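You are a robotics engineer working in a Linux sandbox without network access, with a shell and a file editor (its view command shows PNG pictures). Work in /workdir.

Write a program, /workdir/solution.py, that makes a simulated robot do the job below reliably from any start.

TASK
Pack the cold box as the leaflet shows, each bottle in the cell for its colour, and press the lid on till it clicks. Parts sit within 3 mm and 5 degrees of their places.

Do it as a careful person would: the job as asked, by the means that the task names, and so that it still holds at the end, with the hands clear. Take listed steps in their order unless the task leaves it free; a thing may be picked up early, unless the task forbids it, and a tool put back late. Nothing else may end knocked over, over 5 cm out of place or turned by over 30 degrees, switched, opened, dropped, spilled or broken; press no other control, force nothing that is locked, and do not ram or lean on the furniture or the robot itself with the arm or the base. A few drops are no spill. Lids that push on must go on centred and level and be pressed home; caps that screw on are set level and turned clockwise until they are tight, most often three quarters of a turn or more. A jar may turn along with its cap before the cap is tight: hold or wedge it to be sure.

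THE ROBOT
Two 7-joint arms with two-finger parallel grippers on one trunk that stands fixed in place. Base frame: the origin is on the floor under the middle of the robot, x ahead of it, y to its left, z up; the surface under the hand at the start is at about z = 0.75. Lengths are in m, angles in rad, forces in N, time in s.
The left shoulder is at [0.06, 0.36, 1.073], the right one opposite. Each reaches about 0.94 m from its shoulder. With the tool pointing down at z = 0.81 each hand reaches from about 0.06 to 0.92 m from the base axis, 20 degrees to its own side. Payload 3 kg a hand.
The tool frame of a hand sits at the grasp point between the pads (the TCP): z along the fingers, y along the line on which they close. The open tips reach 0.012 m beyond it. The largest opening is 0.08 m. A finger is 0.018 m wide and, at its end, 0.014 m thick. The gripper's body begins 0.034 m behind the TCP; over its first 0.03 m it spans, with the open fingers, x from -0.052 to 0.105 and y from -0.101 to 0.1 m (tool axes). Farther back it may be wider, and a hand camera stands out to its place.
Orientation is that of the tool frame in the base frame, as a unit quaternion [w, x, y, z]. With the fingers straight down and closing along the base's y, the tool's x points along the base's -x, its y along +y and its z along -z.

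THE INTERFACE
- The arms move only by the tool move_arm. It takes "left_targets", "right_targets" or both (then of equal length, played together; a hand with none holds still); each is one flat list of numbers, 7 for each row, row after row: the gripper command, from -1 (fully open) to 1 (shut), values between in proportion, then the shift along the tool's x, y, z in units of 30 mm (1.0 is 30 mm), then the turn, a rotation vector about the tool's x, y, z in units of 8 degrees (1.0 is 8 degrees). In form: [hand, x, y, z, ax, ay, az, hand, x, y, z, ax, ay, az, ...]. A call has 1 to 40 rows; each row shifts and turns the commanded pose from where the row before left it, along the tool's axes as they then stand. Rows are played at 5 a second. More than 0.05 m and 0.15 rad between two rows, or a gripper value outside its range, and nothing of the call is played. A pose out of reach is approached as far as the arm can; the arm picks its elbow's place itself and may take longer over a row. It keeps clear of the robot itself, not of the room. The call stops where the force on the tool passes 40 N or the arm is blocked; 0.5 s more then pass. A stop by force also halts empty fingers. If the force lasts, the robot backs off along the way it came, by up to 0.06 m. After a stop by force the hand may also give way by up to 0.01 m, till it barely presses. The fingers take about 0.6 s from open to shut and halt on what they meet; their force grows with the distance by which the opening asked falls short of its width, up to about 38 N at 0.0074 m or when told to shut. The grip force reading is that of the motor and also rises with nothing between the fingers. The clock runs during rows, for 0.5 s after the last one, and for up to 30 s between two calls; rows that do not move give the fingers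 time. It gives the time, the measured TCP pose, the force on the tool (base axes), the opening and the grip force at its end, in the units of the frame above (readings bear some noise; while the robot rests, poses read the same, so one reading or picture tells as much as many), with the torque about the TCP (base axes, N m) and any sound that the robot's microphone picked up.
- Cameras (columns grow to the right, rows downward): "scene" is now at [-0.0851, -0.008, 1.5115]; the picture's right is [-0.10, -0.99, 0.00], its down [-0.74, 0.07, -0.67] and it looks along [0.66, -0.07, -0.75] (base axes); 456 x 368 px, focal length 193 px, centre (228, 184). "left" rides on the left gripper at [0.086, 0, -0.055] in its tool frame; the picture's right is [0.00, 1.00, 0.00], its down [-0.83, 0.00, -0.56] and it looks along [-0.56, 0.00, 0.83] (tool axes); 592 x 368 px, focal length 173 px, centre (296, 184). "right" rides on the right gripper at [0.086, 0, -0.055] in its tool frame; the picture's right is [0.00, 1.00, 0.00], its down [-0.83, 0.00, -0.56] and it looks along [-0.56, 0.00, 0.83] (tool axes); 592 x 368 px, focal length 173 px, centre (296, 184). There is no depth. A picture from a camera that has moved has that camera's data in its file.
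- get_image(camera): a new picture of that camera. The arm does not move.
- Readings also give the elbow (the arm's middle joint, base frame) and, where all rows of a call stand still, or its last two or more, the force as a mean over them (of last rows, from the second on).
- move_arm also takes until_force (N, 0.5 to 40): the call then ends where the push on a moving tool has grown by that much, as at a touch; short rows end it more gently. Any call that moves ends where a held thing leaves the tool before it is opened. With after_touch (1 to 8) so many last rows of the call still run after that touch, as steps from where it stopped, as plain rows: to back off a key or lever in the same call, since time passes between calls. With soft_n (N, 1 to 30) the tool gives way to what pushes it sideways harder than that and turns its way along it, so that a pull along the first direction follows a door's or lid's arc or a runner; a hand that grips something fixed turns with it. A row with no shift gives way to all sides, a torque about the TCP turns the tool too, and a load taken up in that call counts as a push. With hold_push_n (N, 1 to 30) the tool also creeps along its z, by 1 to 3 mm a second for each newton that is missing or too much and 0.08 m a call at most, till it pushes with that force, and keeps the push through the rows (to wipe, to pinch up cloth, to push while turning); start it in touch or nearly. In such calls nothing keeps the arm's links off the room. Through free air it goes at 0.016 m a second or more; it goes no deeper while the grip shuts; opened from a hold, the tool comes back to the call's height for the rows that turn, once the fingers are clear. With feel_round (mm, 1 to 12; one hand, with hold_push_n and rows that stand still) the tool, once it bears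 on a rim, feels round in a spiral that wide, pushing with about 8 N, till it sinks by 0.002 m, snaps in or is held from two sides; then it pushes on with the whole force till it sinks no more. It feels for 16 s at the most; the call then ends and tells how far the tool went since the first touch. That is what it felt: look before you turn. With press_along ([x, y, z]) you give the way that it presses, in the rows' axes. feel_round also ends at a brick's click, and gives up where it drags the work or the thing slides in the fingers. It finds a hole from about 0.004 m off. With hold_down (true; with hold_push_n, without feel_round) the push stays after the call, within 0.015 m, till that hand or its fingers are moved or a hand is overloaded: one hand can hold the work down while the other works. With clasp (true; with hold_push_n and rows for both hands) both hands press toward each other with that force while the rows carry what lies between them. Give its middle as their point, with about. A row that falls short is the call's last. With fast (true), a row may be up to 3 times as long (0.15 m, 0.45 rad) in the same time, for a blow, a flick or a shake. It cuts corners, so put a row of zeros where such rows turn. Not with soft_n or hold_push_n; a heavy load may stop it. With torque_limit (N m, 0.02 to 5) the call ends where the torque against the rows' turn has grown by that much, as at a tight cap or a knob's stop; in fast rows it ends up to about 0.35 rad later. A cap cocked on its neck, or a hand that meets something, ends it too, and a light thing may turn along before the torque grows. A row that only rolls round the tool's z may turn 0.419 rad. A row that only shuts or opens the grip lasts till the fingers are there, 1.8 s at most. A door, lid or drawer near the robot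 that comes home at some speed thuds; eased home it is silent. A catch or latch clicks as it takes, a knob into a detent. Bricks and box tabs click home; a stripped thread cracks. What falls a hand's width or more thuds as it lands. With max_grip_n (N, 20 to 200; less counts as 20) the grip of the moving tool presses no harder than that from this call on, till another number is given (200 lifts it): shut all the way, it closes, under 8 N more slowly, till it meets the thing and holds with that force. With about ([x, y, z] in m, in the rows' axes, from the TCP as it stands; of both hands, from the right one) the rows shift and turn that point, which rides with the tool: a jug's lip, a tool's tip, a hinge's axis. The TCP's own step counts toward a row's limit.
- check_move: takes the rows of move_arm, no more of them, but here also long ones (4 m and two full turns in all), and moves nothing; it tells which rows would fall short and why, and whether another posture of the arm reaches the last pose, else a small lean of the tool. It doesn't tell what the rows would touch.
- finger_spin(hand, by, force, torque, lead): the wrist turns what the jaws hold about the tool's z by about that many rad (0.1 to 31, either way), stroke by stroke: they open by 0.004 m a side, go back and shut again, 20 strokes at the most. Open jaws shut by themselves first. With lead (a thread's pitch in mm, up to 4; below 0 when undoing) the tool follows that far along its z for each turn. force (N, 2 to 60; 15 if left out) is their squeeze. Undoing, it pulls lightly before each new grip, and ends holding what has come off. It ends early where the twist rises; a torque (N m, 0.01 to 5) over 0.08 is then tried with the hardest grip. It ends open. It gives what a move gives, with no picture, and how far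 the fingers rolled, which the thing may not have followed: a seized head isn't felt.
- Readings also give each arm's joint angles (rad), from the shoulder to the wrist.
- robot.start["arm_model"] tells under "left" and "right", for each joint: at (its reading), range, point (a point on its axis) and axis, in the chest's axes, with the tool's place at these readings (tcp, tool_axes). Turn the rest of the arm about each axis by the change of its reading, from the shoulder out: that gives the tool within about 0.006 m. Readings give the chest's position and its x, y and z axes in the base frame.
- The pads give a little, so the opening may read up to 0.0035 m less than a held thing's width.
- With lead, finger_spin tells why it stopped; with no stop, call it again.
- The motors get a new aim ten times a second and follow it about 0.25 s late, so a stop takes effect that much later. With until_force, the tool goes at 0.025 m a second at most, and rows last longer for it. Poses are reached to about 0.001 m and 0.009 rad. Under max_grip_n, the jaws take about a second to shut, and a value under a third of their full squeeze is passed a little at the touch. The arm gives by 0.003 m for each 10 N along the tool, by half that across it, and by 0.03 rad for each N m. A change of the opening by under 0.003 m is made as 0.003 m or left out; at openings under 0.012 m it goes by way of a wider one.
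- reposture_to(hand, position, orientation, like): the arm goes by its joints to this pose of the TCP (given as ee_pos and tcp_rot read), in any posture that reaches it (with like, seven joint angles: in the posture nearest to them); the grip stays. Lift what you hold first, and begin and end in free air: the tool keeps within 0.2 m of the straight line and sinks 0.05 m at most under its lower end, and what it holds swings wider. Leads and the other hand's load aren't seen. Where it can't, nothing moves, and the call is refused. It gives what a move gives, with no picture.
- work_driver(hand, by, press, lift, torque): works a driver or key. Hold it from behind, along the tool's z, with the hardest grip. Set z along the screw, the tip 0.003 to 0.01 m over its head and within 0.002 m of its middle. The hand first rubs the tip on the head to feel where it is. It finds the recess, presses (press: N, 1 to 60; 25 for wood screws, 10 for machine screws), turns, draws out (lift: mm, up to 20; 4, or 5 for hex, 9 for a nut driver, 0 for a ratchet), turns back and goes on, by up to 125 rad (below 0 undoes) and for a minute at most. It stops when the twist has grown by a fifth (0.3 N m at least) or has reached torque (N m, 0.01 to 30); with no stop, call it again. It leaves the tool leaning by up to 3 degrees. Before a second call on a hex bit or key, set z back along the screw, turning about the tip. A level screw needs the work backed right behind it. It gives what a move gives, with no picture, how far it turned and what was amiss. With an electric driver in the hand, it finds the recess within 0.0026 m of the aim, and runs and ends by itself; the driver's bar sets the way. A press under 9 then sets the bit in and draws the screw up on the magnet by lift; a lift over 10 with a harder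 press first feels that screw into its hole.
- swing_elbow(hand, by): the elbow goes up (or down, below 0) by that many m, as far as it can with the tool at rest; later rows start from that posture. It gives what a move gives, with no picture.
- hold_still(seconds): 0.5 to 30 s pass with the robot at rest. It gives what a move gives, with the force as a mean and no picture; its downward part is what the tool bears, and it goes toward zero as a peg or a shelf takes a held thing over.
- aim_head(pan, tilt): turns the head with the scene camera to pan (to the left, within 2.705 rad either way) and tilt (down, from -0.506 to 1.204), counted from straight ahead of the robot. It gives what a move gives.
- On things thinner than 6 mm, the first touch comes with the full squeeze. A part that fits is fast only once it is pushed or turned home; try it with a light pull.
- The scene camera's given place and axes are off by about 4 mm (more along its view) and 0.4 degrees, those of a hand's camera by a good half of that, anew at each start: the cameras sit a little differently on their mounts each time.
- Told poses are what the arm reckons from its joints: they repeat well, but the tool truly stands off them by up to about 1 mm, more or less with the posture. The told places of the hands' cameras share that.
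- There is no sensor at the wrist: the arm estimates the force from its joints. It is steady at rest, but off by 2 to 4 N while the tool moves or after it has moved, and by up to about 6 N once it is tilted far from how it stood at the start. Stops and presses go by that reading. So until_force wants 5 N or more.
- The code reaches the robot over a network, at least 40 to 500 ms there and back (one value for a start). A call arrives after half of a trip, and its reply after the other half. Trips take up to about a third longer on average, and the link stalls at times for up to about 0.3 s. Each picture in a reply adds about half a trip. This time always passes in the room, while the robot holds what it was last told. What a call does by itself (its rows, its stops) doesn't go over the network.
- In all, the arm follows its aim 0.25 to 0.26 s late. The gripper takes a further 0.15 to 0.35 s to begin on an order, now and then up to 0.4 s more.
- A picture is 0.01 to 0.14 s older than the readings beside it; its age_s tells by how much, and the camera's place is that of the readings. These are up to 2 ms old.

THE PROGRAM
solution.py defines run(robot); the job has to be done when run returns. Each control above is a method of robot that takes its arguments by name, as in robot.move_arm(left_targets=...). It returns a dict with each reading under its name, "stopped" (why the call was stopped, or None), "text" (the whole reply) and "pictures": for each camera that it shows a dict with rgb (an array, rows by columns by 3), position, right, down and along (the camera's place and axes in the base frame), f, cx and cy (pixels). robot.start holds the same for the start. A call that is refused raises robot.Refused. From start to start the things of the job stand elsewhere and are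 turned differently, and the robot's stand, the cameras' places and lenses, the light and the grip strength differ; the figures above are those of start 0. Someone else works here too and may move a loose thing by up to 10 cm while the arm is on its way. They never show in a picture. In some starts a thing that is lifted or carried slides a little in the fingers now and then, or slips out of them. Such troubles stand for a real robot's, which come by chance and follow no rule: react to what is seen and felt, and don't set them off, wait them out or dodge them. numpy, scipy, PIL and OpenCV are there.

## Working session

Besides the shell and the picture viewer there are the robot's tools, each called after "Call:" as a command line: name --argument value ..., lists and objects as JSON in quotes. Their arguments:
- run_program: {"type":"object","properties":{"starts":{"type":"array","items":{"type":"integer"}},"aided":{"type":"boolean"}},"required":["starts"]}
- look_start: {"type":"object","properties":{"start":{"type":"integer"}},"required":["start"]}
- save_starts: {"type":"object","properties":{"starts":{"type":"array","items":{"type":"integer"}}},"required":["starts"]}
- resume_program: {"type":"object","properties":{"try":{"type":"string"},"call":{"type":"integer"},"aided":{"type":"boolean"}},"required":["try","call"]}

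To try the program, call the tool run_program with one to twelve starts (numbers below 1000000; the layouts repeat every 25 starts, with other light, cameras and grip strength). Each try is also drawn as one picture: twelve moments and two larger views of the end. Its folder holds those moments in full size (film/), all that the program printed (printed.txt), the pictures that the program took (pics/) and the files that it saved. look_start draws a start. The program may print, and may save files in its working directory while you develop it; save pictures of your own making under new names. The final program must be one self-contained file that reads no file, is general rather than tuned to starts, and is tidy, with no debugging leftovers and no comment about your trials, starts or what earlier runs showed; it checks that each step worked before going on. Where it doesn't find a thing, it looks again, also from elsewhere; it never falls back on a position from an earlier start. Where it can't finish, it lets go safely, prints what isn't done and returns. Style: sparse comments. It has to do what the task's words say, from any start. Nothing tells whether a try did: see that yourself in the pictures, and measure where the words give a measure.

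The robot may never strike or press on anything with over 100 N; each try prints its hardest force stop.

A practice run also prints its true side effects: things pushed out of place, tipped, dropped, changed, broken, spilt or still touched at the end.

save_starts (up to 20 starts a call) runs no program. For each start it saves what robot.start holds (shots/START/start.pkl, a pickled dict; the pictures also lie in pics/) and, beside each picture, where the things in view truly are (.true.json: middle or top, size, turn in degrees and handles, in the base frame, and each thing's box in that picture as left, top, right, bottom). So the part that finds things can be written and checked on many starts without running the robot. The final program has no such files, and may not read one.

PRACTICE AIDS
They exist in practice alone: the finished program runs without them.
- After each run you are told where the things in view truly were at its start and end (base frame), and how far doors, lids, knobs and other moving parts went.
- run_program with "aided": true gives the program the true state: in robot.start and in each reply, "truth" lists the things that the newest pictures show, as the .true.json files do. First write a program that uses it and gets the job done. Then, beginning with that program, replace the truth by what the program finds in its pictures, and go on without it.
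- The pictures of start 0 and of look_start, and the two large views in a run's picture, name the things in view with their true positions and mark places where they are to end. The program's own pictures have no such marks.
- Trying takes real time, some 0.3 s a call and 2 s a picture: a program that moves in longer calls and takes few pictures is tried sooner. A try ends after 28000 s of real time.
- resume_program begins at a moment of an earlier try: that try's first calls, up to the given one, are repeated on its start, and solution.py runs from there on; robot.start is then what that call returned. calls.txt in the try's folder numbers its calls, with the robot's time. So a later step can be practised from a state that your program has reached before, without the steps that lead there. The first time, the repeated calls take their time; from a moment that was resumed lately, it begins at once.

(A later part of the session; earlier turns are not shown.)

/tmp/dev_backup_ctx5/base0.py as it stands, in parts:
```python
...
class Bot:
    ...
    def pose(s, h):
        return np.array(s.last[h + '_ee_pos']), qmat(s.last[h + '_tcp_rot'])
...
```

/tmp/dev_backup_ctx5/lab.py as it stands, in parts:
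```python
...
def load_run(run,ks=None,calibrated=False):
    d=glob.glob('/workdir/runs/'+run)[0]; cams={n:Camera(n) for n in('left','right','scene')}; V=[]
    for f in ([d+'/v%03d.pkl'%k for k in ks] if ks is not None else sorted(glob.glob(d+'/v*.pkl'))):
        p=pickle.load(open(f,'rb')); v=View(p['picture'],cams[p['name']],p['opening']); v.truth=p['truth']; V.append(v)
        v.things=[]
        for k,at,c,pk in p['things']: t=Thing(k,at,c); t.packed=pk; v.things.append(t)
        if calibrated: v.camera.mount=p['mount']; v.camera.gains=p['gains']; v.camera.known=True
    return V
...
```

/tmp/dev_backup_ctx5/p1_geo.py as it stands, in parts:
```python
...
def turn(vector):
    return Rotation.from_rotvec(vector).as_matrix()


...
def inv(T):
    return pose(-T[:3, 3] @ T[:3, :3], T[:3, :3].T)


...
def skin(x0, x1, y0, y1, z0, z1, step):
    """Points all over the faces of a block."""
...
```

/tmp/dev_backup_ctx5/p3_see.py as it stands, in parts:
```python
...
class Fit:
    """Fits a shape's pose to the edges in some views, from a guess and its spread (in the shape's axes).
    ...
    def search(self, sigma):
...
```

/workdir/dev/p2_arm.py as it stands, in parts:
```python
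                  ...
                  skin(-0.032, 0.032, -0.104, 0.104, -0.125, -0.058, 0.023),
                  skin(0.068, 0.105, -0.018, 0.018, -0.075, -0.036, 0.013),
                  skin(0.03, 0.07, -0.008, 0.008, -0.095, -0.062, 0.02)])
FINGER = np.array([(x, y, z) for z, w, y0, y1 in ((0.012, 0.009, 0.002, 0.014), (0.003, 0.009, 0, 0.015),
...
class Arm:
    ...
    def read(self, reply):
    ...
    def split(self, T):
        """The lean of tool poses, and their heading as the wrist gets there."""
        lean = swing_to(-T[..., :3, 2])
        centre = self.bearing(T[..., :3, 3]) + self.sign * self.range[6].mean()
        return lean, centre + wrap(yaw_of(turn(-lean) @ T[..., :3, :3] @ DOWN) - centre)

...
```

```bash
cd /workdir/dev; cat lab.py lg.sh t10.py t15.py t16.py e8.py e9.py; ls ../runs | tail -20; head -60 ../runs/025_start27/log.txt | cut -c1-200
```

```text
"""dev: load the parts into one namespace"""
import glob,pickle,json,sys,time
for f in sorted(glob.glob('/workdir/dev/p[0-9]_*.py')): exec(compile(open(f).read(),f,'exec'))
from meas import tile
def truth(i):
    t={}
    for c in ['scene','right','left']:
        for x in json.load(open(f'/workdir/shots/{i%25}/pics/000_{c}.true.json'))['things']: t[(x['name'],tuple(x['centre']))]=x
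    return list(t.values())
def true_box(i):
    T=truth(i); b=[x for x in T if x['name']=='cold box']
    if b: return flat(*b[0]['centre'][:2],.759,np.radians(b[0]['yaw']))
    b=[x for x in T if x['name']=='long divider'][0]; return flat(*b['centre'][:2],.759,np.radians(b['yaw']))@pose((.03,.124,0))
def overlay(view,things,others=(),s=3,crop=True):
    im=cv2.resize(np.clip(view.rgb[...,::-1],0,255).astype(np.uint8),None,fx=s,fy=s,interpolation=cv2.INTER_CUBIC); allp=[]
    for t in things:
        _,px,_=visible_edges(view,view.eye,t.shape,t.at,[o for o in others if o is not t and o.kind!='backdrop']); allp.append(px)
        for a in px: cv2.circle(im,(int(a[0]*s),int(a[1]*s)),1,(0,0,255) if t.colour not in('pink','orange') else (255,255,0),-1)
    allp=np.vstack(allp) if allp else []
    if crop and len(allp):
        lo=np.maximum((allp.min(0)-12)*s,0).astype(int); hi=((allp.max(0)+12)*s).astype(int); im=im[lo[1]:hi[1],lo[0]:hi[0]]
    return im[::-1,::-1] if view.opening is not None else im

class FakeRobot:
    def __init__(s,i): s.start=pickle.load(open(f'/workdir/shots/{i}/start.pkl','rb'))
def true_things(i,T=None,B=None):
    B=true_box(i) if B is None else B; out=[Thing('box',B),Thing('board',B),Thing('backdrop',B)]
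    for x in (T or truth(i)):
        n=x['name']; c=np.array(x['centre']); y=np.radians(x.get('yaw',0)); t=np.radians(x.get('tilt',0))
        if 'bottle' in n:
            R=np.eye(3)
            if t>.1:
                d=yaw_of(B)+np.pi/2
                R=turn([0,0,d])@turn([0,t,0])
            out.append(Thing('bottle',pose(c-R[:,2]*.046,R),n.split()[0]))
        elif 'lid' in n: out.append(Thing('lid',flat(c[0],c[1],c[2]-.036,y)))
        elif 'leaflet' in n: out.append(Thing('leaflet',flat(c[0],c[1],.75,yaw_of(B))))
    for n,x,y,yaw in HOLDERS: out.append(Thing(n,B@flat(x,y,0,yaw)))
    return out

np.set_printoptions(suppress=True,linewidth=200)
def dev(*a):
    if VERB: print('   ',*[('%.3g'%v if isinstance(v,(float,np.floating)) else v.round(1) if isinstance(v,np.ndarray) else v) for v in a])
VERB=True
def load_run(run,ks=None,calibrated=False):
    d=glob.glob('/workdir/runs/'+run)[0]; cams={n:Camera(n) for n in('left','right','scene')}; V=[]
    for f in ([d+'/v%03d.pkl'%k for k in ks] if ks is not None else sorted(glob.glob(d+'/v*.pkl'))):
        p=pickle.load(open(f,'rb')); v=View(p['picture'],cams[p['name']],p['opening']); v.truth=p['truth']; V.append(v)
        v.things=[]
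        for k,at,c,pk in p['things']: t=Thing(k,at,c); t.packed=pk; v.things.append(t)
        if calibrated: v.camera.mount=p['mount']; v.camera.gains=p['gains']; v.camera.known=True
    return V
def bench(run,k,cls=None):
    v=load_run(run,[k],True)[0]; b=(cls or Packer)(FakeRobot(int(run.split('start')[1])%25)); b.things=v.things
    for t in b.things:
        if t.kind in('box','board','backdrop','leaflet'): setattr(b,t.kind,t)
    a=[a for a in b.arms if a.side==v.camera.name][0]; a.aim=a.at=v.tool; a.width=v.opening
    return b,a,v
def dev_plan(tag,p,b):
    print(tag,p.thing.name,p.arm.side,(p.style[:3,3]*1e3).round(),'lean %.0f cost %.1f'%(np.degrees(np.arctan2(p.style[0,2],-p.style[2,2])),p.cost),(carry(inv(b.board.at),p.target[:3,3])*1e3).round())
#!/bin/bash
# lg.sh RUN PATTERN [FROM]
for d in /workdir/runs/$1; do echo "== $(basename $d)"; sed -n "/${3:-PLAN}/,\$p" $d/log.txt | grep -E "$2" | cut -c1-${W:-150}; done
from lab import *
import lab; lab.VERB=False
b,a,v=bench(sys.argv[1],int(sys.argv[2]))
t=[x for x in b.loose('bottle') if tilt_of(x.at)>.3][0]
print(t.name,(inv(b.board.at)@t.at).round(3),(inv(b.board.at)@b.leaflet.at).round(3))
g=GRIPS['bottle']; styles=np.array([s for s,_ in g.styles]); spins=np.array(g.spins)
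wide=hand_points(g.width+2*g.gape)
picks=(t.at@spins)[None]@styles[:,None]
print('bottle gap',{o.name:round(gap(carry(t.at,t.shape.hull),[o])*1e3,1) for o in b.others(t)})
for i,s in enumerate(styles):
    lean=np.degrees(np.arctan2(s[0,2],-s[2,2]))
    for k in (0,12):
        T=picks[i][k]
        if T[2,2]>0.05: continue
        c={o.name:round(clearance([T],wide,[o])*1e3,1) for o in b.things}; c={k:v for k,v in c.items() if v<8}
        print('%.0f'%lean,k,'tilt %.0f'%np.degrees(np.arccos(-T[2,2])),c,[(round(arm.solve([T])[1][0],1),round(arm_clearance(arm,[T,raised(T,HOVER)],b.things),3)) for arm in b.arms])
from lab import *
import lab; lab.VERB=False
for run,k in (('021_start31',66),('021_start33',66),('021_start25',53)):
    b,a,v=bench(run,k)
    t=[x for x in b.loose('bottle') if .3<tilt_of(x.at)<1.2][-1]; t0=time.time()
    p=b.easiest([t],[(b.box.at@flat(0,-CELL_Y,FLOOR),0)]); p and dev_plan('direct',p,b)
    p=b.stopover([t],b.box.at@flat(0,-CELL_Y,FLOOR)); p and dev_plan('stop',p,b); print(time.time()-t0)
from lab import *
import lab; lab.VERB=False
for run,k in (('025_start29',50),('025_start29',60),('025_start29',75),('025_start31',61),('025_start38',61),('025_start39',57)):
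    b,a,v=bench(run,k+1)
    T=v.tool
    print(run,k,'tilt %.0f'%np.degrees(np.arccos(-T[2,2])),'tcp',(carry(inv(b.board.at),T[:3,3])*1e3).round(),'x',(inv(b.board.at)@T)[:3,0].round(2),'z',(inv(b.board.at)@T)[:3,2].round(2),{o.name:round(float(clearance([T],hand_points(.048),[o]))*1e3,1) for o in b.things if clearance([T],hand_points(.048),[o])<.03}, 'arm',arm_clearance(a,[T],b.things))
    zs=np.arange(-.034,-.14,-.015)
    for y in (-.05,0,.05):
        row=[]
        for z in zs:
            xs=np.arange(-.02,-.1,-.001); g=gaps(carry(T,np.c_[xs,xs*0+y,xs*0+z]),b.things); i=np.flatnonzero(g<0)
            row.append(int(xs[i[0]]*1e3) if len(i) else 0)
        print('    y',y,row)
print(zs)

def _work(self):
    restore(self,'016_start31',13)
    arm=self.arms[0]; arm.width=0; arm.aim=arm.at
    lid=self.loose('lid')[0]
    def where():
        self.snap(arm)
        T=_robot[0].last_pic['truth']; T=T['things'] if isinstance(T,dict) else T
        t=[t for t in T if 'lid' in t['name']][0]
        lid.at=flat(*t['centre'][:2],.759,np.radians(t['yaw'])); return np.r_[carry(inv(self.board.at),t['centre'])*1e3,t['yaw'],t['tilt']]
    a=where()
    for k,(lean,force,off,way) in enumerate(((.55,8,(.03,-.04),(0,-1)),(.55,8,(.03,-.04),(-1,0)),(.3,8,(.035,-.03),(.7,-.7)),(.3,12,(.035,-.03),(-.7,.7)),(.7,8,(.03,0),(.7,-.7)),(.55,12,(0,-.07),(0,1)),(.55,12,(.03,0),(0,-1)),(.55,5,(.03,0),(-1,0)),(.45,16,(.03,0),(.7,-.7)))):
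        b=arm.bearing(lid.middle())
        spot=lid.at[:3,3]+LID_BODY*UP+self.board.at[:3,:3]@(*off,0)
        touch=pose(spot,tool_axes(b,lean))@pose((-0.009,0,-0.012))
        c=clearance([raised(touch,.005)],hand_points(arm.width),self.things)
        try: self.travel(arm,raised(touch,.025))
        except Trouble as e: dev(e); continue
        arm.play(descent(arm.aim,0.032,0.002),until_force=6); f0=arm.force
        slide=.03*self.board.at[:3,:3]@(*way,0)
        arm.play([arm.aim]*5+[shifted(arm.aim,slide*t) for t in np.linspace(.1,1,10)],hold_push_n=force,press_along=list(-arm.aim[2,:3])); f2=arm.force; m=where()
        d=(arm.at[:3,3]-touch[:3,3])@self.board.at[:3,:3]*1e3
        arm.aim=arm.at
        arm.move(raised(arm.aim,.05)); b=where()
        dev('X',lean,force,'clear',c*1e3,f0,f2,'finger',d,'during',m-a,'after',b-a); a=b
Packer.work=_work

def _work(self):
    L,R=self.arms
    dev(L.at[:3,3]*100,R.at[:3,3]*100)
    self.park(R); self.park(L)
    P=np.array([0.52,0.2,1.15])
    L.move(pose(P,tool_axes(-np.pi/2)))
    for k,(d,h,s) in enumerate(((0.33,np.pi/2,1.45),(0.33,2.3,1.45))):
        sight=turn([0,0,h])@(np.sin(s),0,-np.cos(s)); ax=tool_axes(h,s-SIGHT-0.45)
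        dev(R.move(pose(P+(0,0,.05)-d*sight-ax@EYE[:3,3],ax)))
        v=self.snap(R)
        im=cv2.resize(np.clip(v.rgb[...,::-1],0,255).astype(np.uint8),None,fx=6,fy=6,interpolation=cv2.INTER_CUBIC)
        px=v.project(carry(L.at,np.vstack([hand_points(.08),[(-.052,y,z) for y in (-.05,0,.05) for z in (-.034,-.064)]])))*6
        for i,p in enumerate(px): cv2.circle(im,(int(p[0]),int(p[1])),1 if i<len(px)-6 else 3,(0,0,255) if i<len(px)-6 else (0,255,0),-1)
        lo=np.maximum(px.min(0)-60,0).astype(int); hi=(px.max(0)+60).astype(int)
        cv2.imwrite('hand%d.png'%k,im[lo[1]:hi[1],lo[0]:hi[0]][::-1,::-1])
Packer.work = _work
Packer.withdraw = lambda s, a: None
021_start34
021_start35
021_start39
022_start25
023_start25
024_start25
025_start26
025_start27
025_start28
025_start29
025_start30
025_start31
025_start32
025_start33
025_start35
025_start36
025_start38
025_start39
026_start26
027_start25
  0.0 #0 v-1 board 2.04 0.893
  3.9 #1 v-1 KEY left joints allow a turn about the tool's z of [4.538, -2.967]
  6.7 #2 v-1 KEY right joints allow a turn about the tool's z of [1.571, -4.538]
  6.7 #3 v-1 KEY taken 
 10.2 #7 v2 calib 0.02 0.972 0.0368 [-0.5 0.4 1.4 2.4 1.1 1.6]
 10.2 #7 v2 calib 0.0006 0.972 0.0017 [-0.5 0.4 1.5 2.4 1.1 1.6]
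 24.7 #17 v7 read [0.0 3.0] [10.0 9.6 9.8]
 24.7 #17 v7 read [0.0 1.0] [9.4 9.7 9.3]
 24.7 #17 v7 bottle green 0.819 0.891 [369.9 72.3 46.0] 0.443
 24.7 #17 v7 bottle yellow 0.785 0.889 [186.0 79.2 46.5] 0.386
 24.7 #17 v7 bottle green 0.784 0.889 [372.4 -195.1 46.8] 0.228
 24.7 #17 v7 bottle pink 0.774 0.906 [270.8 69.2 46.4] 0.269
 24.7 #17 v7 bottle pink 0.754 0.926 [199.5 -61.7 46.3] 0.357
 24.7 #17 v7 bottle yellow 0.688 0.873 [281.6 -34.9 46.0] 0.194
 39.2 #24 v10 calib 0.02 0.96 0.0346 [1.5 -0.3 -5.5 2.0 0.6 2.5]
 39.2 #24 v10 calib 0.0006 0.96 0.00357 [1.5 -0.3 -5.5 2.0 0.6 2.4]
 44.3 #28 v12 lid 0.925 [-308.6 -87.8 -0.4] 39.7
 44.3 #28 v12 PLAN long divider right [-45.0 0.0 55.0] lean 8 skew 180 drop 0.028 cost 2.3 from [-30.0 -124.0 0.0] tilt 0.042 to [0.5 0.9 16.0]
 59.0 #33 v14 refit long divider [88.9 94.6] 342 [0.3 -0.3 0.7 1.3 -3.5 -0.2] 203 210 1
 64.2 #36 v14 shut 2.2 41.7 [-44.9 -1.2 54.2]
 68.1 #39 v15 gauge 0.894 50 [-0.0 -0.3 -0.0 1.9 0.0 0.7] 33.6 far 33.6 [-0.0 -0.3 -0.0 1.9 0.0 0.7] 2.2
 69.0 #41 v16 gauge 0.87 50 [-0.0 -0.3 -0.0 2.0 0.0 0.7] 32.4 far 32.4 [-0.0 -0.3 -0.0 2.0 0.0 0.7] 2.2
 69.0 #41 v16    true [-0.7 0.7 46.0] tilt 4 span 11 boxerr [0.8 -0.9 0.0 3.0 -2.6 0.8]
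 80.5 #45 v16 down [-1.0 -0.8 34.5] [-1.1 -0.1 3.4] True
 86.6 #50 v18 check long divider 0.604 196 [-0.3 -0.0 -15.0 -8.8 -13.5 1.9] [0.4 0.4 0.7 10.4 6.4 1.9] 1
 86.6 #50 v18    true [-1.4 0.0 22.0] tilt 16 span 43 boxerr [0.1 -0.2 0.0 3.0 -2.6 0.8]
 86.6 #50 v18 PLAN short divider left [0.0 0.0 52.0] lean 10 skew 180 drop 0.019 cost 0.675 from [-95.0 -180.0 0.0] tilt 0.042 to [-24.7 -0.1 16.0]
100.1 #55 v20 refit short divider [84.4 91.6] 243 [-0.2 0.5 0.7 -0.3 -3.3 -1.6] 124 127 1
105.3 #58 v20 shut 2.7 40.6 [-1.6 -0.6 52.4]
111.1 #61 v21 gauge 0.925 103 [0.0 0.0 0.0 2.4 0.0 -1.5] 65.6 far 65.6 [0.0 0.0 0.0 2.4 0.0 -1.5] 2.7
112.1 #63 v22 gauge 0.944 103 [0.0 -0.0 0.0 2.6 0.0 -1.7] 67.6 far 67.6 [0.0 -0.0 0.0 2.6 0.0 -1.7] 2.7
112.1 #63 v22    true [0.0 -2.1 74.0] tilt 0 span 1 boxerr [0.4 -0.0 0.3 -0.6 -1.4 -1.7]
130.5 #69 v22 down [0.9 -1.3 42.9] [2.1 0.7 1.0] True
130.5 #70 v23    true [0.0 -2.1 43.0] tilt 0 span 1 boxerr [1.1 -0.7 0.3 -0.6 -1.4 -1.7]
131.4 #72 v24 gauge 0.926 86 [0.0 0.2 0.0 -0.1 0.0 2.0] 54.8 far 54.8 [0.0 0.2 0.0 -0.1 0.0 2.0] 2.7
131.4 #72 v24    true [0.0 -2.1 53.0] tilt 0 span 0 boxerr [0.3 0.4 0.7 0.7 -0.9 -2.3]
141.4 #76 v24 down [0.9 0.1 41.3] [1.8 1.3 0.0] True
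141.4 #77 v25    true [0.7 0.0 41.0] tilt 0 span 0 boxerr [-0.5 -0.3 0.7 0.7 -0.9 -2.3]
142.3 #79 v26 gauge 0.942 83 [0.0 0.1 0.0 0.7 0.0 0.3] 52.4 far 52.4 [0.0 0.1 0.0 0.7 0.0 0.3] 2.7
142.3 #79 v26    true [-0.7 0.0 53.0] tilt 0 span 0 boxerr [-0.4 0.3 0.1 2.2 -0.9 -1.6]
156.4 #84 v26 down [0.4 0.2 31.4] [-2.7 4.3 2.9] True
156.4 #85 v27    true [0.7 1.5 31.0] tilt 0 span -0 boxerr [-1.1 -0.4 0.1 2.2 -0.9 -1.6]
157.5 #87 v28 gauge 0.908 59 [0.0 0.1 0.0 1.6 0.0 -0.1] 38.1 far 38.1 [0.0 0.1 0.0 1.6 0.0 -0.1] 2.7
157.5 #87 v28    true [0.0 -0.7 40.0] tilt 0 span 0 boxerr [0.7 0.7 0.0 2.8 -1.3 -2.7]
162.1 #90 v28 down [0.1 -0.5 34.4] [-0.5 1.3 0.3] True
162.1 #91 v29    true [0.0 -0.7 34.0] tilt 0 span -0 boxerr [-0.0 -0.0 0.0 2.8 -1.3 -2.7]
163.2 #93 v30 gauge 0.909 61 [0.0 0.1 0.0 2.0 0.0 -0.6] 40.5 far 40.5 [0.0 0.1 0.0 2.0 0.0 -0.6] 2.7
163.2 #93 v30    true [0.0 -0.7 41.0] tilt 0 span 1 boxerr [0.6 0.4 0.6 2.4 -1.2 -1.5]
169.1 #96 v30 down [1.0 -2.1 35.1] [0.7 1.3 -0.9] True
169.1 #97 v31    true [1.4 -2.1 35.0] tilt 0 span -0 boxerr [0.6 0.4 0.6 2.4 -1.2 -1.5]
170.1 #99 v32 gauge 0.92 59 [0.0 0.1 0.0 1.7 0.0 -0.6] 39.5 far 39.5 [0.0 0.1 0.0 1.7 0.0 -0.6] 2.7
170.1 #99 v32    true [-0.7 -2.8 42.0] tilt 1 span 1 boxerr [-0.1 0.4 0.5 1.3 -0.9 -1.8]
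174.8 #102 v32 down [0.4 -1.3 37.2] [-2.2 0.6 3.8] True
174.8 #103 v33    true [0.7 -1.4 37.0] tilt 0 span -0 boxerr [-0.1 0.4 0.5 1.3 -0.9 -1.8]
176.0 #104 v33 TROUBLE the short divider does not go in
177.1 #106 v34    true [0.4 -0.4 0.3] tilt 0 span 0 boxerr [-0.1 0.4 0.5 1.3 -0.9 -1.8]
185.8 #108 v34 set 0.204 [2.0 0.1 1.9]
188.8 #110 v34 PLAN short divider left [0.0 0.0 52.0] lean 10 skew 0 drop 0.019 cost 0.765 from [-95.1 -179.5 0.7] tilt 0.212 to [-24.9 2.0 16.5]
197.7 #114 v36 refit short divider [83.5 91.1] 244 [0.4 0.1 0.2 0.3 -3.3 -4.5] 122 115 1
202.9 #117 v36 shut 2.7 41.1 [-0.2 0.4 52.9]
```

```bash
cd /workdir/dev; for d in ../runs/025_start* ../runs/021_start*; do echo "== $d"; grep -A8 -m1 'PLAN long' $d/log.txt | grep -E 'PLAN long|true|down' | cut -c1-150; done
```

```text
== ../runs/025_start26
 37.0 #21 v9 PLAN long divider left [0.0 0.0 55.0] lean 0 skew 180 drop 0.028 cost 1.08 from [-30.0 -124.0 0.0] tilt 0.0709 to [-0.0 -0.0 16.0]
 55.5 #33 v13    true [0.0 -0.0 49.0] tilt 0 span 0 boxerr [-0.8 -0.5 0.4 1.9 -0.3 2.3]
 66.2 #37 v13 down [-0.0 -0.7 27.9] [-0.5 0.5 -0.8] False
 72.4 #42 v15    true [-0.0 0.0 -0.0] tilt 0 span -0 boxerr [-0.8 -0.5 0.4 1.9 -0.3 2.3]
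== ../runs/025_start27
 44.3 #28 v12 PLAN long divider right [-45.0 0.0 55.0] lean 8 skew 180 drop 0.028 cost 2.3 from [-30.0 -124.0 0.0] tilt 0.042 to [0.5 0.9 16.0]
 69.0 #41 v16    true [-0.7 0.7 46.0] tilt 4 span 11 boxerr [0.8 -0.9 0.0 3.0 -2.6 0.8]
 80.5 #45 v16 down [-1.0 -0.8 34.5] [-1.1 -0.1 3.4] True
 86.6 #50 v18    true [-1.4 0.0 22.0] tilt 16 span 43 boxerr [0.1 -0.2 0.0 3.0 -2.6 0.8]
== ../runs/025_start28
 45.8 #28 v12 PLAN long divider left [0.0 0.0 55.0] lean 0 skew 180 drop 0.028 cost 0.436 from [-30.0 -124.0 0.0] tilt 0.0177 to [-1.0 0.3 16.0]
 65.0 #40 v16    true [0.7 -0.7 49.0] tilt 0 span 0 boxerr [-0.9 0.4 -0.2 2.9 -1.3 0.7]
 75.6 #44 v16 down [0.5 -1.0 36.4] [-0.6 1.1 2.6] True
 81.9 #49 v18    true [-0.7 -0.7 23.0] tilt 17 span 45 boxerr [-0.9 0.4 -0.2 2.9 -1.3 0.7]
== ../runs/025_start29
 41.0 #21 v9 PLAN long divider left [0.0 0.0 55.0] lean -8 skew 180 drop 0.028 cost 1.18 from [-30.0 -124.0 0.0] tilt 0.0334 to [0.0 -0.0 16.0]
 62.2 #33 v13    true [-1.0 -0.0 49.0] tilt 0 span 1 boxerr [-0.4 -0.3 0.1 1.7 -1.2 0.5]
 73.9 #37 v13 down [-0.5 -0.4 27.5] [1.5 1.8 1.5] False
 81.2 #42 v15    true [1.0 -1.0 0.0] tilt 0 span -0 boxerr [-1.4 -0.3 0.1 1.7 -1.2 0.5]
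== ../runs/025_start30
 54.0 #29 v12 PLAN long divider left [0.0 0.0 55.0] lean 0 skew 180 drop 0.028 cost 0.449 from [-30.0 -124.0 0.0] tilt 0.0252 to [-0.6 0.3 16.3]
 74.0 #41 v16    true [0.7 -0.7 49.0] tilt 1 span 0 boxerr [-0.4 0.4 0.2 2.1 0.6 5.2]
 85.1 #45 v16 down [0.4 0.3 28.5] [-0.5 0.4 1.6] False
 91.7 #50 v18    true [0.0 0.0 0.0] tilt 0 span -0 boxerr [0.3 -0.3 0.2 2.1 0.6 5.2]
== ../runs/025_start31
 45.8 #28 v12 PLAN long divider right [0.0 0.0 55.0] lean 0 skew 180 drop 0.028 cost 0.353 from [-30.0 -124.0 -0.0] tilt 0.0387 to [0.2 0.4 16.0]
 70.1 #41 v16    true [0.0 0.0 49.0] tilt 0 span 1 boxerr [0.3 0.7 0.2 2.9 0.4 4.7]
 80.7 #45 v16 down [0.0 -0.2 27.9] [1.1 0.1 0.2] False
 87.0 #50 v18    true [0.0 0.0 -0.0] tilt 0 span -0 boxerr [0.3 0.7 0.2 2.9 0.4 4.7]
== ../runs/025_start32
 45.9 #28 v12 PLAN long divider right [0.0 0.0 52.0] lean 0 skew 180 drop 0.028 cost 0.369 from [-30.0 -124.0 -0.0] tilt 0.0342 to [0.4 -0.4 16.1]
 70.1 #41 v16    true [0.0 -0.0 45.0] tilt 1 span 0 boxerr [0.8 0.2 -0.1 3.9 -1.0 0.8]
 80.7 #45 v16 down [0.1 0.0 27.9] [1.0 -0.2 2.7] False
 87.0 #50 v18    true [-0.0 0.0 -0.0] tilt 0 span -0 boxerr [0.1 0.9 -0.1 3.9 -1.0 0.8]
== ../runs/025_start33
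 49.5 #28 v12 PLAN long divider left [0.0 0.0 52.0] lean 0 skew 180 drop 0.028 cost 0.448 from [-30.0 -124.0 0.0] tilt 0.0358 to [-0.4 0.9 16.2]
 71.0 #40 v16    true [0.7 0.7 49.0] tilt 0 span 0 boxerr [-1.3 -0.6 0.2 3.4 1.1 -2.5]
 82.7 #44 v16 down [-0.0 -0.6 28.1] [-0.5 -0.1 -0.2] False
 90.0 #49 v18    true [-0.0 -0.0 0.0] tilt 0 span -0 boxerr [-0.5 0.1 0.2 3.4 1.1 -2.5]
== ../runs/025_start35
 50.7 #28 v12 PLAN long divider right [0.0 0.0 55.0] lean 0 skew 180 drop 0.028 cost 0.415 from [-30.0 -124.0 -0.0] tilt 0.0333 to [-0.7 0.9 16.1]
 75.9 #41 v16    true [-0.0 0.0 48.0] tilt 0 span 0 boxerr [0.1 -0.4 -0.1 2.2 0.8 0.9]
 87.3 #45 v16 down [-0.1 -0.3 26.9] [-0.2 -0.6 -0.5] False
 94.0 #50 v18    true [1.0 -1.0 0.0] tilt 0 span -0 boxerr [-0.9 -0.4 -0.1 2.2 0.8 0.9]
== ../runs/025_start36
 56.9 #28 v12 PLAN long divider left [0.0 0.0 55.0] lean 0 skew 180 drop 0.028 cost 0.888 from [-30.0 -124.0 -0.0] tilt 0.0387 to [0.1 0.6 16.2]
 80.2 #40 v16    true [-1.4 0.0 50.0] tilt 1 span 0 boxerr [0.0 -0.5 -0.0 4.0 -0.7 4.4]
 92.9 #44 v16 down [0.4 -0.7 27.2] [-0.9 -1.4 -0.5] False
100.8 #49 v18    true [1.4 -0.0 0.0] tilt 0 span -0 boxerr [-1.4 -0.5 -0.0 4.0 -0.7 4.4]
== ../runs/025_start38
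 55.5 #28 v12 PLAN long divider right [0.0 0.0 55.0] lean 0 skew 180 drop 0.028 cost 0.352 from [-30.0 -124.0 0.0] tilt 0.0633 to [-0.6 -0.5 15.9]
 84.2 #41 v16    true [-0.7 0.7 50.0] tilt 0 span 1 boxerr [1.5 0.3 0.6 -0.4 0.1 -5.5]
 96.2 #45 v16 down [0.4 -0.2 27.7] [0.4 -1.0 -0.4] False
103.6 #50 v18    true [0.7 0.7 -0.0] tilt 0 span -0 boxerr [0.8 -0.4 0.6 -0.4 0.1 -5.5]
== ../runs/025_start39
 49.5 #28 v12 PLAN long divider right [0.0 0.0 55.0] lean 0 skew 180 drop 0.028 cost 0.363 from [-30.0 -124.0 0.0] tilt 0.0361 to [-0.9 -0.2 16.1]
 75.4 #41 v16    true [0.7 -0.7 49.0] tilt 1 span 1 boxerr [0.5 0.4 0.1 1.6 -0.3 -0.9]
 86.6 #45 v16 down [0.1 -1.1 28.6] [0.8 1.4 1.1] False
 93.3 #50 v18    true [1.4 0.0 0.0] tilt 0 span -0 boxerr [-0.2 -0.3 0.1 1.6 -0.3 -0.9]
== ../runs/021_start25
 47.8 #28 v12 PLAN long divider left [0.0 0.0 52.0] lean 0 skew 180 drop 0.028 cost 0.423 from [-30.0 -124.0 -0.0] tilt 0.0445 to [0.1 -0.6 15.9]
 66.6 #40 v16    true [2.1 0.7 49.0] tilt 0 span 1 boxerr [-0.3 -0.5 -0.1 3.5 -0.8 1.1]
 77.3 #44 v16 down [0.1 -0.6 27.4] [1.3 0.3 3.0] False
 83.6 #49 v18    true [-0.7 -0.7 0.0] tilt 0 span -0 boxerr [0.4 0.2 -0.1 3.5 -0.8 1.1]
== ../runs/021_start26
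 36.2 #21 v9 PLAN long divider left [0.0 0.0 55.0] lean 0 skew 180 drop 0.028 cost 1.08 from [-30.0 -124.0 0.0] tilt 0.0839 to [0.0 0.0 16.0]
 54.8 #33 v13    true [1.0 0.0 49.0] tilt 0 span 1 boxerr [-0.8 -0.7 0.5 1.5 -0.2 2.1]
 65.5 #37 v13 down [-0.3 -1.0 28.0] [-0.7 0.9 -1.1] False
 71.6 #42 v15    true [0.0 -1.0 0.0] tilt 0 span -0 boxerr [-0.8 -0.7 0.5 1.5 -0.2 2.1]
== ../runs/021_start29
 41.9 #21 v9 PLAN long divider left [0.0 0.0 55.0] lean -8 skew 180 drop 0.028 cost 1.18 from [-30.0 -124.0 0.0] tilt 0.0303 to [0.0 0.0 16.0]
 63.5 #33 v13    true [0.0 0.0 48.0] tilt 0 span 1 boxerr [-0.3 -0.4 -0.2 0.2 -2.0 0.9]
 75.1 #37 v13 down [-0.3 -0.7 27.8] [2.4 0.6 0.7] False
 82.2 #42 v15    true [0.0 -1.0 0.0] tilt 0 span -0 boxerr [-0.3 -0.4 -0.2 0.2 -2.0 0.9]
== ../runs/021_start31
 47.7 #28 v12 PLAN long divider right [0.0 0.0 55.0] lean 0 skew 180 drop 0.028 cost 0.352 from [-30.0 -124.0 0.0] tilt 0.0317 to [0.1 0.3 16.0]
 72.9 #41 v16    true [0.7 -0.7 49.0] tilt 0 span 0 boxerr [0.4 1.1 0.2 1.8 0.2 5.1]
 83.5 #45 v16 down [-0.7 -0.1 28.0] [1.7 0.7 -0.3] False
 89.8 #50 v18    true [0.0 0.0 0.0] tilt 0 span -0 boxerr [0.4 1.1 0.2 1.8 0.2 5.1]
== ../runs/021_start33
 50.4 #28 v12 PLAN long divider left [0.0 0.0 55.0] lean 0 skew 180 drop 0.028 cost 0.451 from [-30.0 -124.0 -0.0] tilt 0.0248 to [0.1 0.3 16.2]
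 71.8 #40 v16    true [0.7 0.7 50.0] tilt 0 span 0 boxerr [-0.4 -0.1 0.0 2.5 0.7 -3.4]
 83.5 #44 v16 down [-0.0 -0.7 28.2] [0.2 -0.8 -0.3] False
 90.6 #49 v18    true [0.7 0.7 0.0] tilt 0 span -0 boxerr [-1.1 -0.8 0.0 2.5 0.7 -3.4]
== ../runs/021_start34
 54.1 #28 v12 PLAN long divider left [0.0 0.0 52.0] lean 0 skew 180 drop 0.028 cost 0.445 from [-30.0 -124.0 0.0] tilt 0.041 to [-0.1 0.5 16.1]
 76.8 #40 v16    true [0.0 -0.0 50.0] tilt 0 span 0 boxerr [0.1 0.3 0.0 4.2 -1.0 1.3]
 88.7 #44 v16 down [0.1 -0.4 28.5] [1.1 0.6 1.1] False
 96.1 #49 v18    true [0.7 -0.7 0.0] tilt 0 span -0 boxerr [-0.6 -0.4 0.0 4.2 -1.0 1.3]
== ../runs/021_start35
 54.1 #28 v12 PLAN long divider right [0.0 0.0 55.0] lean 0 skew 180 drop 0.028 cost 0.411 from [-30.0 -124.0 0.0] tilt 0.0153 to [-0.1 0.8 16.1]
 79.4 #41 v16    true [-0.0 -1.0 50.0] tilt 0 span 0 boxerr [0.2 -0.5 -0.3 2.1 -0.5 1.0]
 90.8 #45 v16 down [-0.1 -0.4 27.9] [-0.9 -1.1 -0.9] False
 97.7 #50 v18    true [-0.0 0.0 0.0] tilt 0 span -0 boxerr [-0.8 -1.5 -0.3 2.1 -0.5 1.0]
== ../runs/021_start39
 51.0 #28 v12 PLAN long divider right [0.0 0.0 55.0] lean 0 skew 180 drop 0.028 cost 0.363 from [-30.0 -124.0 0.0] tilt 0.0328 to [-1.1 -0.6 16.1]
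 77.9 #41 v16    true [-0.0 0.0 49.0] tilt 1 span 0 boxerr [0.1 0.8 0.1 3.8 -0.3 0.6]
 89.1 #45 v16 down [0.2 -0.3 27.5] [0.0 1.6 2.4] False
 95.8 #50 v18    true [0.7 -0.7 0.0] tilt 0 span -0 boxerr [0.1 0.8 0.1 3.8 -0.3 0.6]
```

```bash
cd /workdir/dev; ls ../runs/025_start27 | head -30; cat ../runs/025_start27/printed.txt | head -30; cat ../shots/2/pics/000_scene.true.json | head -c 2500
```

```text
calls.txt
film
film.png
joints.txt
log.txt
off.txt
pics
printed.txt
solution.py
v000.pkl
v001.pkl
v002.pkl
v003.pkl
v004.pkl
v005.pkl
v006.pkl
v007.pkl
v008.pkl
v009.pkl
v010.pkl
v011.pkl
v012.pkl
v013.pkl
v014.pkl
v015.pkl
v016.pkl
v017.pkl
v018.pkl
v019.pkl
v020.pkl
Trying again: the short divider does not go in.
Trying again: the short divider does not go in.
Trying again: the short divider does not go in.
Trying again: something is in the way of the short divider.
Trying again: something is in the way of the short divider.
Trying again: something is in the way of the short divider.
Stopped: something is in the way of the short divider. Not done: short divider, short divider, ice pack, ice pack, logger, pink bottle, yellow bottle, green bottle, yellow bottle, green bottle, pink bottle, lid.
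{"time_s": 0.0, "things": [{"name": "long divider", "centre": [0.743, 0.148, 0.787], "size": [0.166, 0.003, 0.056], "yaw": -135.0, "tilt": 0, "foot_top_z": [0.759, 0.815], "box": [179, 157, 201, 178]}, {"name": "short divider", "centre": [0.749, 0.233, 0.787], "size": [0.099, 0.003, 0.056], "yaw": -135.0, "tilt": 0, "foot_top_z": [0.759, 0.815], "box": [167, 159, 180, 174]}, {"name": "short divider", "centre": [0.658, 0.142, 0.787], "size": [0.099, 0.003, 0.056], "yaw": -135.0, "tilt": 0, "foot_top_z": [0.759, 0.815], "box": [182, 170, 197, 186]}, {"name": "ice pack", "centre": [0.54, -0.023, 0.802], "size": [0.02, 0.098, 0.086], "yaw": -135.0, "tilt": 0, "foot_top_z": [0.759, 0.845], "box": [214, 179, 231, 204]}, {"name": "ice pack", "centre": [0.483, -0.08, 0.802], "size": [0.02, 0.098, 0.086], "yaw": -135.0, "tilt": 0, "foot_top_z": [0.759, 0.845], "box": [227, 188, 244, 213]}, {"name": "pink yoghurt bottle", "centre": [0.667, -0.201, 0.805], "size": [0.043, 0.043, 0.092], "yaw": 78.0, "tilt": 0, "foot_top_z": [0.759, 0.851], "box": [251, 162, 260, 180]}, {"name": "yellow yoghurt bottle", "centre": [0.586, -0.136, 0.805], "size": [0.043, 0.043, 0.092], "yaw": -133.0, "tilt": 0, "foot_top_z": [0.759, 0.851], "box": [240, 174, 250, 192]}, {"name": "green yoghurt bottle", "centre": [0.408, -0.087, 0.805], "size": [0.043, 0.043, 0.092], "yaw": 170.0, "tilt": 0, "foot_top_z": [0.759, 0.851], "box": [234, 204, 244, 223]}, {"name": "yellow yoghurt bottle", "centre": [0.734, -0.148, 0.805], "size": [0.043, 0.043, 0.092], "yaw": 36.0, "tilt": 0, "foot_top_z": [0.759, 0.851], "box": [240, 155, 248, 171]}, {"name": "green yoghurt bottle", "centre": [0.599, -0.274, 0.805], "size": [0.043, 0.043, 0.092], "yaw": -135.0, "tilt": 0, "foot_top_z": [0.759, 0.851], "box": [267, 171, 277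, 188]}, {"name": "pink yoghurt bottle", "centre": [0.624, -0.059, 0.805], "size": [0.043, 0.043, 0.092], "yaw": 39.0, "tilt": 0, "foot_top_z": [0.759, 0.851], "box": [224, 169, 233, 186]}, {"name": "temperature logger", "centre": [0.61, 0.033, 0.803], "size": [0.015, 0.015, 0.088], "yaw": -135.0, "tilt": 0, "foot_top_z": [0.759, 0.847], "box": [208, 174, 212, 185]}, {"name": "cold box lid", "centre": [0.964, 0.318, 0.795], "size": [0.268, 0.133, 0.072], "yaw": -95.0, "tilt": 0, "foot_top_z": [0.759, 0.831], "box": [137, 135, 188, 155]}, {"name": "cold box leaflet", "centre": [0.736, -0.375, 0.883], "size": [0.42, 0.193, 0.265], "yaw": -135.0, "tilt": 0, "foot_top_z": [0.75, 1.015], "box": 
```

```bash
cd /workdir/dev; python - <<'E'
import re
s=open('p2_arm.py').read()
s=s.replace("""                  skin(0.068, 0.105, -0.018, 0.018, -0.075, -0.036, 0.013),
""","""                  skin(-0.052, -0.03, -0.017, 0.017, -0.085, -0.041, 0.012),
                  skin(0.068, 0.105, -0.018, 0.018, -0.075, -0.036, 0.013),
""")
open('p2_arm.py','w').write(s)
E
python t16.py 2>&1 | cut -c1-220 | grep -v '^    y'; python t15.py; grep -n -B3 -A3 'STOP' ../runs/025_start30/log.txt | cut -c1-220
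```

```text
025_start29 50 tilt 67 tcp [499.  47.  22.] x [-0.38  0.02  0.92] z [-0.92  0.04 -0.38] {'board': -1.6, 'leaflet': 10.4, 'green bottle': 8.3, 'yellow bottle': 19.5} arm 0.032492035659866955
025_start29 60 tilt 68 tcp [497. -42.  23.] x [-0.37  0.01  0.93] z [-0.93  0.04 -0.37] {'board': -1.6, 'green bottle': 23.9, 'yellow bottle': 8.4} arm 0.03135110774395826
025_start29 75 tilt 68 tcp [498.  47.  21.] x [-0.38  0.02  0.93] z [-0.92  0.04 -0.38] {'board': -2.5, 'leaflet': 10.0, 'green bottle': 8.0} arm 0.031142403406312177
025_start31 61 tilt 7 tcp [241. 177.  93.] x [-0.06 -0.99  0.13] z [-0.02 -0.13 -0.99] {'backdrop': 6.1, 'leaflet': -0.2, 'green bottle': 15.2} arm 0.03670464629227328
025_start38 61 tilt 8 tcp [379. 177.  81.] x [-0.02 -0.99  0.14] z [-0.   -0.14 -0.99] {'leaflet': -0.0, 'green bottle': 14.5} arm 0.035966172587074005
025_start39 57 tilt 68 tcp [505. -79.  14.] x [-0.37  0.    0.93] z [-0.93  0.01 -0.37] {'board': -10.1, 'yellow bottle': 9.1} arm 0.02292927426366602
[-0.034 -0.049 -0.064 -0.079 -0.094 -0.109 -0.124 -0.139]
direct green bottle right [ 7.  0. 88.] lean -81 cost 4.7 [ -0. -25.  16.]
stop green bottle right [-6.  0. 90.] lean 63 cost 4.0 [210.  50.   0.]
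5.479549407958984
direct yellow bottle right [ 7.  0. 86.] lean -90 cost 5.7 [  0. -27.  16.]
stop yellow bottle right [ 7.  0. 86.] lean -90 cost 5.3 [280. -20.  -0.]
6.433182001113892
direct yellow bottle right [ 0.  0. 86.] lean 54 cost 2.8 [ -1. -28.  16.]
stop yellow bottle right [ 0.  0. 86.] lean 54 cost 2.4 [315.  15.   0.]
6.231756687164307
153-631.0 #312 v80 gauge 0.936 184 [-0.1 -0.0 0.3 -7.2 4.4 3.9] 116 far 116 [-0.1 -0.0 0.3 -7.2 4.4 3.9] 25.4
154-631.0 #312 v80 slope -1.46 [0.1 -0.4 2.1]
155-631.0 #312 v80    true [0.7 -0.7 1.0] tilt 0 span 0 boxerr [-0.4 0.5 -0.1 2.9 0.2 6.1]
156:636.7 #313 v80 STOP stopped in row 25 (left hand): the force on the tool passed its limit at 41 N (the readings are from after the stop); the commanded pose is now the measured one
157-636.7 #313 v80 KEY heard snap
158-636.7 #313 v80 SOUND heard snap
159-636.7 #313 v80 KEY stops so far 1, the hardest at 41 N
```

```bash
cd /workdir/dev; cat > t17.py <<'E'
from lab import *
import lab,re; lab.VERB=False
for d in sorted(glob.glob('/workdir/runs/025_start*')):
    run=d.split('/')[-1]
    for line in open(d+'/log.txt'):
        m=re.search(r' v(\d+) check (long|short) divider',line)
        if not m: continue
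        k=int(m[1]); V=load_run(run,[k-1,k],True); th=V[1].things
        box=[t for t in th if t.kind=='box'][0]
        t=min([t for t in th if t.kind==m[2]+' divider' and not t.packed],key=lambda t:np.linalg.norm(t.at[:2,3]-box.at[:2,3]))
        others=[o for o in th if o is not t]
        gs=[t.at,t.at@pose((0,0,.02))]+([t.at@pose((0,0,.022),turn([0,s*.28,0])) for s in(1,-1)] if m[2]=='long' else [t.at@pose((0,0,.01))])
        fs=[Fit(t.shape,g,(0.001, 0.001, 0.003, 0.02, 0.02, 0.01),V,others) for g in gs]
        print(run,m[2],' | '.join('%.2f %d %.0f z%.0f'%(f.match,f.count,f.merit,(inv(t.at)@f.at)[2,3]*1e3) for f in fs))
E
python t17.py
```

```text
025_start26 long 0.96 269 155 z0 | 0.53 382 62 z19 | 0.56 360 70 z18 | 0.58 406 78 z19
025_start26 short 0.93 207 116 z2 | 0.61 232 49 z15 | 0.91 190 100 z2
025_start26 short 0.95 156 98 z1 | 0.56 233 44 z16 | 0.96 158 95 z1
025_start27 long 0.57 323 72 z7 | 0.58 412 93 z23 | 0.76 368 160 z21 | 0.57 387 77 z20
025_start28 long 0.63 244 63 z-8 | 0.57 402 93 z16 | 0.72 416 162 z22 | 0.53 422 68 z23
025_start29 long 0.96 255 152 z1 | 0.69 390 115 z14 | 0.63 396 107 z19 | 0.54 390 65 z21
025_start29 short 0.97 160 104 z1 | 0.65 230 57 z15 | 0.94 172 101 z1
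025_start29 short 0.97 155 101 z1 | 0.59 221 44 z11 | 0.92 202 110 z1
025_start30 long 0.93 273 153 z0 | 0.62 373 80 z16 | 0.60 370 84 z18 | 0.56 411 74 z19
025_start30 short 0.94 137 80 z0 | 0.63 208 39 z13 | 0.95 147 83 z1
025_start30 short 0.95 155 96 z1 | 0.59 231 43 z14 | 0.94 208 115 z2
025_start31 long 0.95 269 167 z0 | 0.72 411 131 z16 | 0.62 378 90 z20 | 0.61 412 94 z19
025_start31 short 0.91 142 80 z0 | 0.51 235 23 z21 | 0.90 141 73 z1
025_start31 short 0.96 140 85 z0 | 0.58 201 28 z12 | 0.95 140 80 z1
025_start32 long 0.93 267 154 z1 | 0.64 406 115 z16 | 0.62 406 105 z19 | 0.59 407 84 z20
025_start32 short 0.92 136 82 z-0 | 0.51 215 30 z16 | 0.72 177 60 z4
025_start32 short 0.94 149 91 z0 | 0.45 197 14 z13 | 0.97 155 95 z1
025_start33 long 0.92 290 155 z1 | 0.58 427 87 z16 | 0.56 387 73 z19 | 0.59 423 85 z17
025_start33 short 0.95 154 95 z1 | 0.66 209 46 z14 | 0.95 162 95 z1
025_start33 short 0.95 156 96 z1 | 0.56 234 39 z14 | 0.95 163 95 z1
025_start35 long 0.94 264 155 z-0 | 0.57 439 80 z22 | 0.61 371 84 z18 | 0.55 412 64 z19
025_start35 short 0.90 147 79 z0 | 0.47 231 19 z21 | 0.96 161 90 z1
025_start35 short 0.93 148 89 z-0 | 0.43 233 16 z21 | 0.70 191 57 z5
025_start36 long 0.88 276 146 z0 | 0.58 457 92 z26 | 0.61 390 96 z20 | 0.60 419 92 z20
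025_start36 short 0.94 152 95 z0 | 0.58 211 32 z15 | 0.94 157 94 z1
025_start36 short 0.97 157 106 z0 | 0.61 221 49 z12 | 0.97 158 101 z1
025_start38 long 0.92 269 160 z-0 | 0.58 438 88 z21 | 0.63 401 110 z19 | 0.59 403 89 z17
025_start38 short 0.90 152 87 z-1 | 0.49 240 24 z21 | 0.71 210 68 z4
025_start38 short 0.88 139 79 z-1 | 0.50 227 27 z18 | 0.70 188 58 z4
025_start39 long 0.94 274 168 z1 | 0.65 408 107 z16 | 0.56 389 75 z19 | 0.58 409 86 z18
025_start39 short 0.87 142 77 z-2 | 0.58 232 43 z14 | 0.78 211 81 z3
025_start39 short 0.93 159 96 z-1 | 0.50 205 20 z12 | 0.66 190 49 z4
```

```bash
cd /workdir/runs; grep -H 'left the tool' */log.txt | cut -c1-230; for r in 025_start33 025_start36; do echo == $r; grep -B4 -A6 -m1 'left the tool' $r/log.txt | cut -c1-170; done
```

```text
011_start12/log.txt:457.1 #3 v-1 STOP stopped in row 1 (left hand): the held thing left the tool; the commanded pose is now the measured one
011_start12/log.txt:464.8 #8 v0 STOP stopped in row 3 (left hand): the held thing left the tool; the commanded pose is now the measured one
015_start25/log.txt:236.0 #124 v35 STOP stopped in row 4 (left hand): the held thing left the tool; the commanded pose is now the measured one
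015_start25/log.txt:236.0 #124 v35 TROUBLE the ice pack did not come up (stopped in row 4 (left hand): the held thing left the tool; the commanded pose is now the measured one)
015_start34/log.txt:409.3 #192 v51 STOP stopped in row 4 (left hand): the held thing left the tool; the commanded pose is now the measured one
015_start34/log.txt:409.3 #192 v51 TROUBLE the green bottle did not come up (stopped in row 4 (left hand): the held thing left the tool; the commanded pose is now the measured one)
021_start25/log.txt:325.0 #167 v45 STOP stopped in row 3 (left hand): the held thing left the tool; the commanded pose is now the measured one
021_start25/log.txt:325.0 #167 v45 TROUBLE the left hand did not get through (stopped in row 3 (left hand): the held thing left the tool; the commanded pose is now the measured one)
021_start25/log.txt:455.9 #233 v65 STOP stopped in row 20 (right hand): the held thing left the tool; the commanded pose is now the measured one
021_start25/log.txt:455.9 #233 v65 TROUBLE the right hand did not get through (stopped in row 20 (right hand): the held thing left the tool; the commanded pose is now the measured one)
021_start25/log.txt:525.5 #269 v74 STOP stopped in row 4 (right hand): the held thing left the tool; the commanded pose is now the measured one
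021_start25/log.txt:525.5 #269 v74 TROUBLE the right hand did not get through (stopped in row 4 (right hand): the held thing left the tool; the commanded pose is now the measured one)
021_start25/log.txt:627.1 #330 v91 STOP stopped in row 5 (right hand): the held thing left the tool; the commanded pose is now the measured one
021_start25/log.txt:627.1 #330 v91 TROUBLE the right hand did not get through (stopped in row 5 (right hand): the held thing left the tool; the commanded pose is now the measured one)
021_start25/log.txt:655.2 #348 v96 STOP stopped in row 4 (right hand): the held thing left the tool; the commanded pose is now the measured one
021_start34/log.txt:578.8 #274 v73 STOP stopped in row 12 (left hand): the held thing left the tool; the commanded pose is now the measured one
021_start34/log.txt:578.8 #274 v73 TROUBLE the left hand did not get through (stopped in row 12 (left hand): the held thing left the tool; the commanded pose is now the measured one)
025_start32/log.txt:433.6 #228 v61 STOP stopped in row 5 (right hand): the held thing left the tool; the commanded pose is now the measured one
025_start32/log.txt:433.6 #228 v61 TROUBLE the right hand did not get through (stopped in row 5 (right hand): the held thing left the tool; the commanded pose is now the measured one)
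025_start33/log.txt:266.1 #129 v37 STOP stopped in row 4 (left hand): the held thing left the tool; the commanded pose is now the measured one
025_start33/log.txt:266.1 #129 v37 TROUBLE the left hand did not get through (stopped in row 4 (left hand): the held thing left the tool; the commanded pose is now the measured one)
025_start36/log.txt:316.5 #132 v37 STOP stopped in row 4 (left hand): the held thing left the tool; the commanded pose is now the measured one
025_start36/log.txt:316.5 #132 v37 TROUBLE the left hand did not get through (stopped in row 4 (left hand): the held thing left the tool; the commanded pose is now the measured one)
== 025_start33
249.1 #120 v35    true [-0.7 1.2 -0.0] tilt 0 span -0 boxerr [-0.4 -0.6 -0.0 -1.7 0.5 -2.8]
249.1 #120 v35 PLAN ice pack left [0.0 0.0 79.5] lean 0 skew 0 drop 0.006 cost 0.472 from [315.0 -147.0 0.0] tilt 0.0358 to [106.2 -0.9 16.1]
257.3 #124 v37 refit ice pack [94.3 96.5] 224 [1.2 0.1 0.2 -5.0 -2.3 -2.3] 156 156 1
263.2 #127 v37 shut 20 29.1 [-0.4 -0.0 79.4]
266.1 #129 v37 STOP stopped in row 4 (left hand): the held thing left the tool; the commanded pose is now the measured one
266.1 #129 v37 TROUBLE the left hand did not get through (stopped in row 4 (left hand): the held thing left the tool; the commanded pose is now the measured one)
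272.3 #133 v37 PLAN ice pack left [0.0 0.0 79.5] lean 0 skew 0 drop 0.006 cost 0.472 from [315.1 -145.7 0.2] tilt 0.299 to [106.2 -0.9 16.1]
280.2 #137 v39 refit ice pack [17.4 47.1] 225 [2.7 2.9 0.8 -51.0 -14.1 2.3] -1.18 6.13 1
280.2 #137 v39 TROUBLE the ice pack is not where it was
280.2 #137 v39 PLAN ice pack left [0.0 0.0 79.5] lean 0 skew 0 drop 0.006 cost 0.472 from [315.1 -145.7 0.2] tilt 0.299 to [106.2 -0.9 16.1]
288.2 #141 v41 refit ice pack [18.6 47.8] 225 [2.4 3.1 0.7 -47.2 -16.0 2.9] 0.521 7.95 1
== 025_start36
297.6 #123 v35    true [0.0 -0.9 0.0] tilt 0 span -0 boxerr [0.8 0.1 0.5 0.2 -4.5 1.7]
297.6 #123 v35 PLAN ice pack left [0.0 0.0 79.5] lean 0 skew 0 drop 0.006 cost 0.471 from [235.0 -147.0 -0.0] tilt 0.0387 to [108.5 0.2 17.2]
306.7 #127 v37 refit ice pack [94.6 96.5] 224 [1.0 -0.2 0.1 -2.2 -0.9 5.4] 156 157 1
313.4 #130 v37 shut 19.8 35.3 [-0.4 0.5 79.1]
316.5 #132 v37 STOP stopped in row 4 (left hand): the held thing left the tool; the commanded pose is now the measured one
316.5 #132 v37 TROUBLE the left hand did not get through (stopped in row 4 (left hand): the held thing left the tool; the commanded pose is now the measured one)
323.4 #136 v37 PLAN ice pack left [0.0 0.0 79.5] lean 0 skew 0 drop 0.006 cost 0.471 from [235.3 -146.0 0.1] tilt 0.148 to [108.5 0.2 17.2]
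331.6 #140 v39 refit ice pack [41.2 33.7] 224 [0.0 2.3 -1.4 -48.2 11.3 16.4] -1.95 25.7 1
331.6 #140 v39 TROUBLE the ice pack is not where it was
331.6 #140 v39 PLAN ice pack left [0.0 0.0 79.5] lean 0 skew 0 drop 0.006 cost 0.471 from [235.3 -146.0 0.1] tilt 0.148 to [108.5 0.2 17.2]
340.5 #144 v41 refit ice pack [32.0 49.8] 227 [1.7 1.7 -0.0 -67.2 -18.9 10.6] 14.4 21.6 1
```

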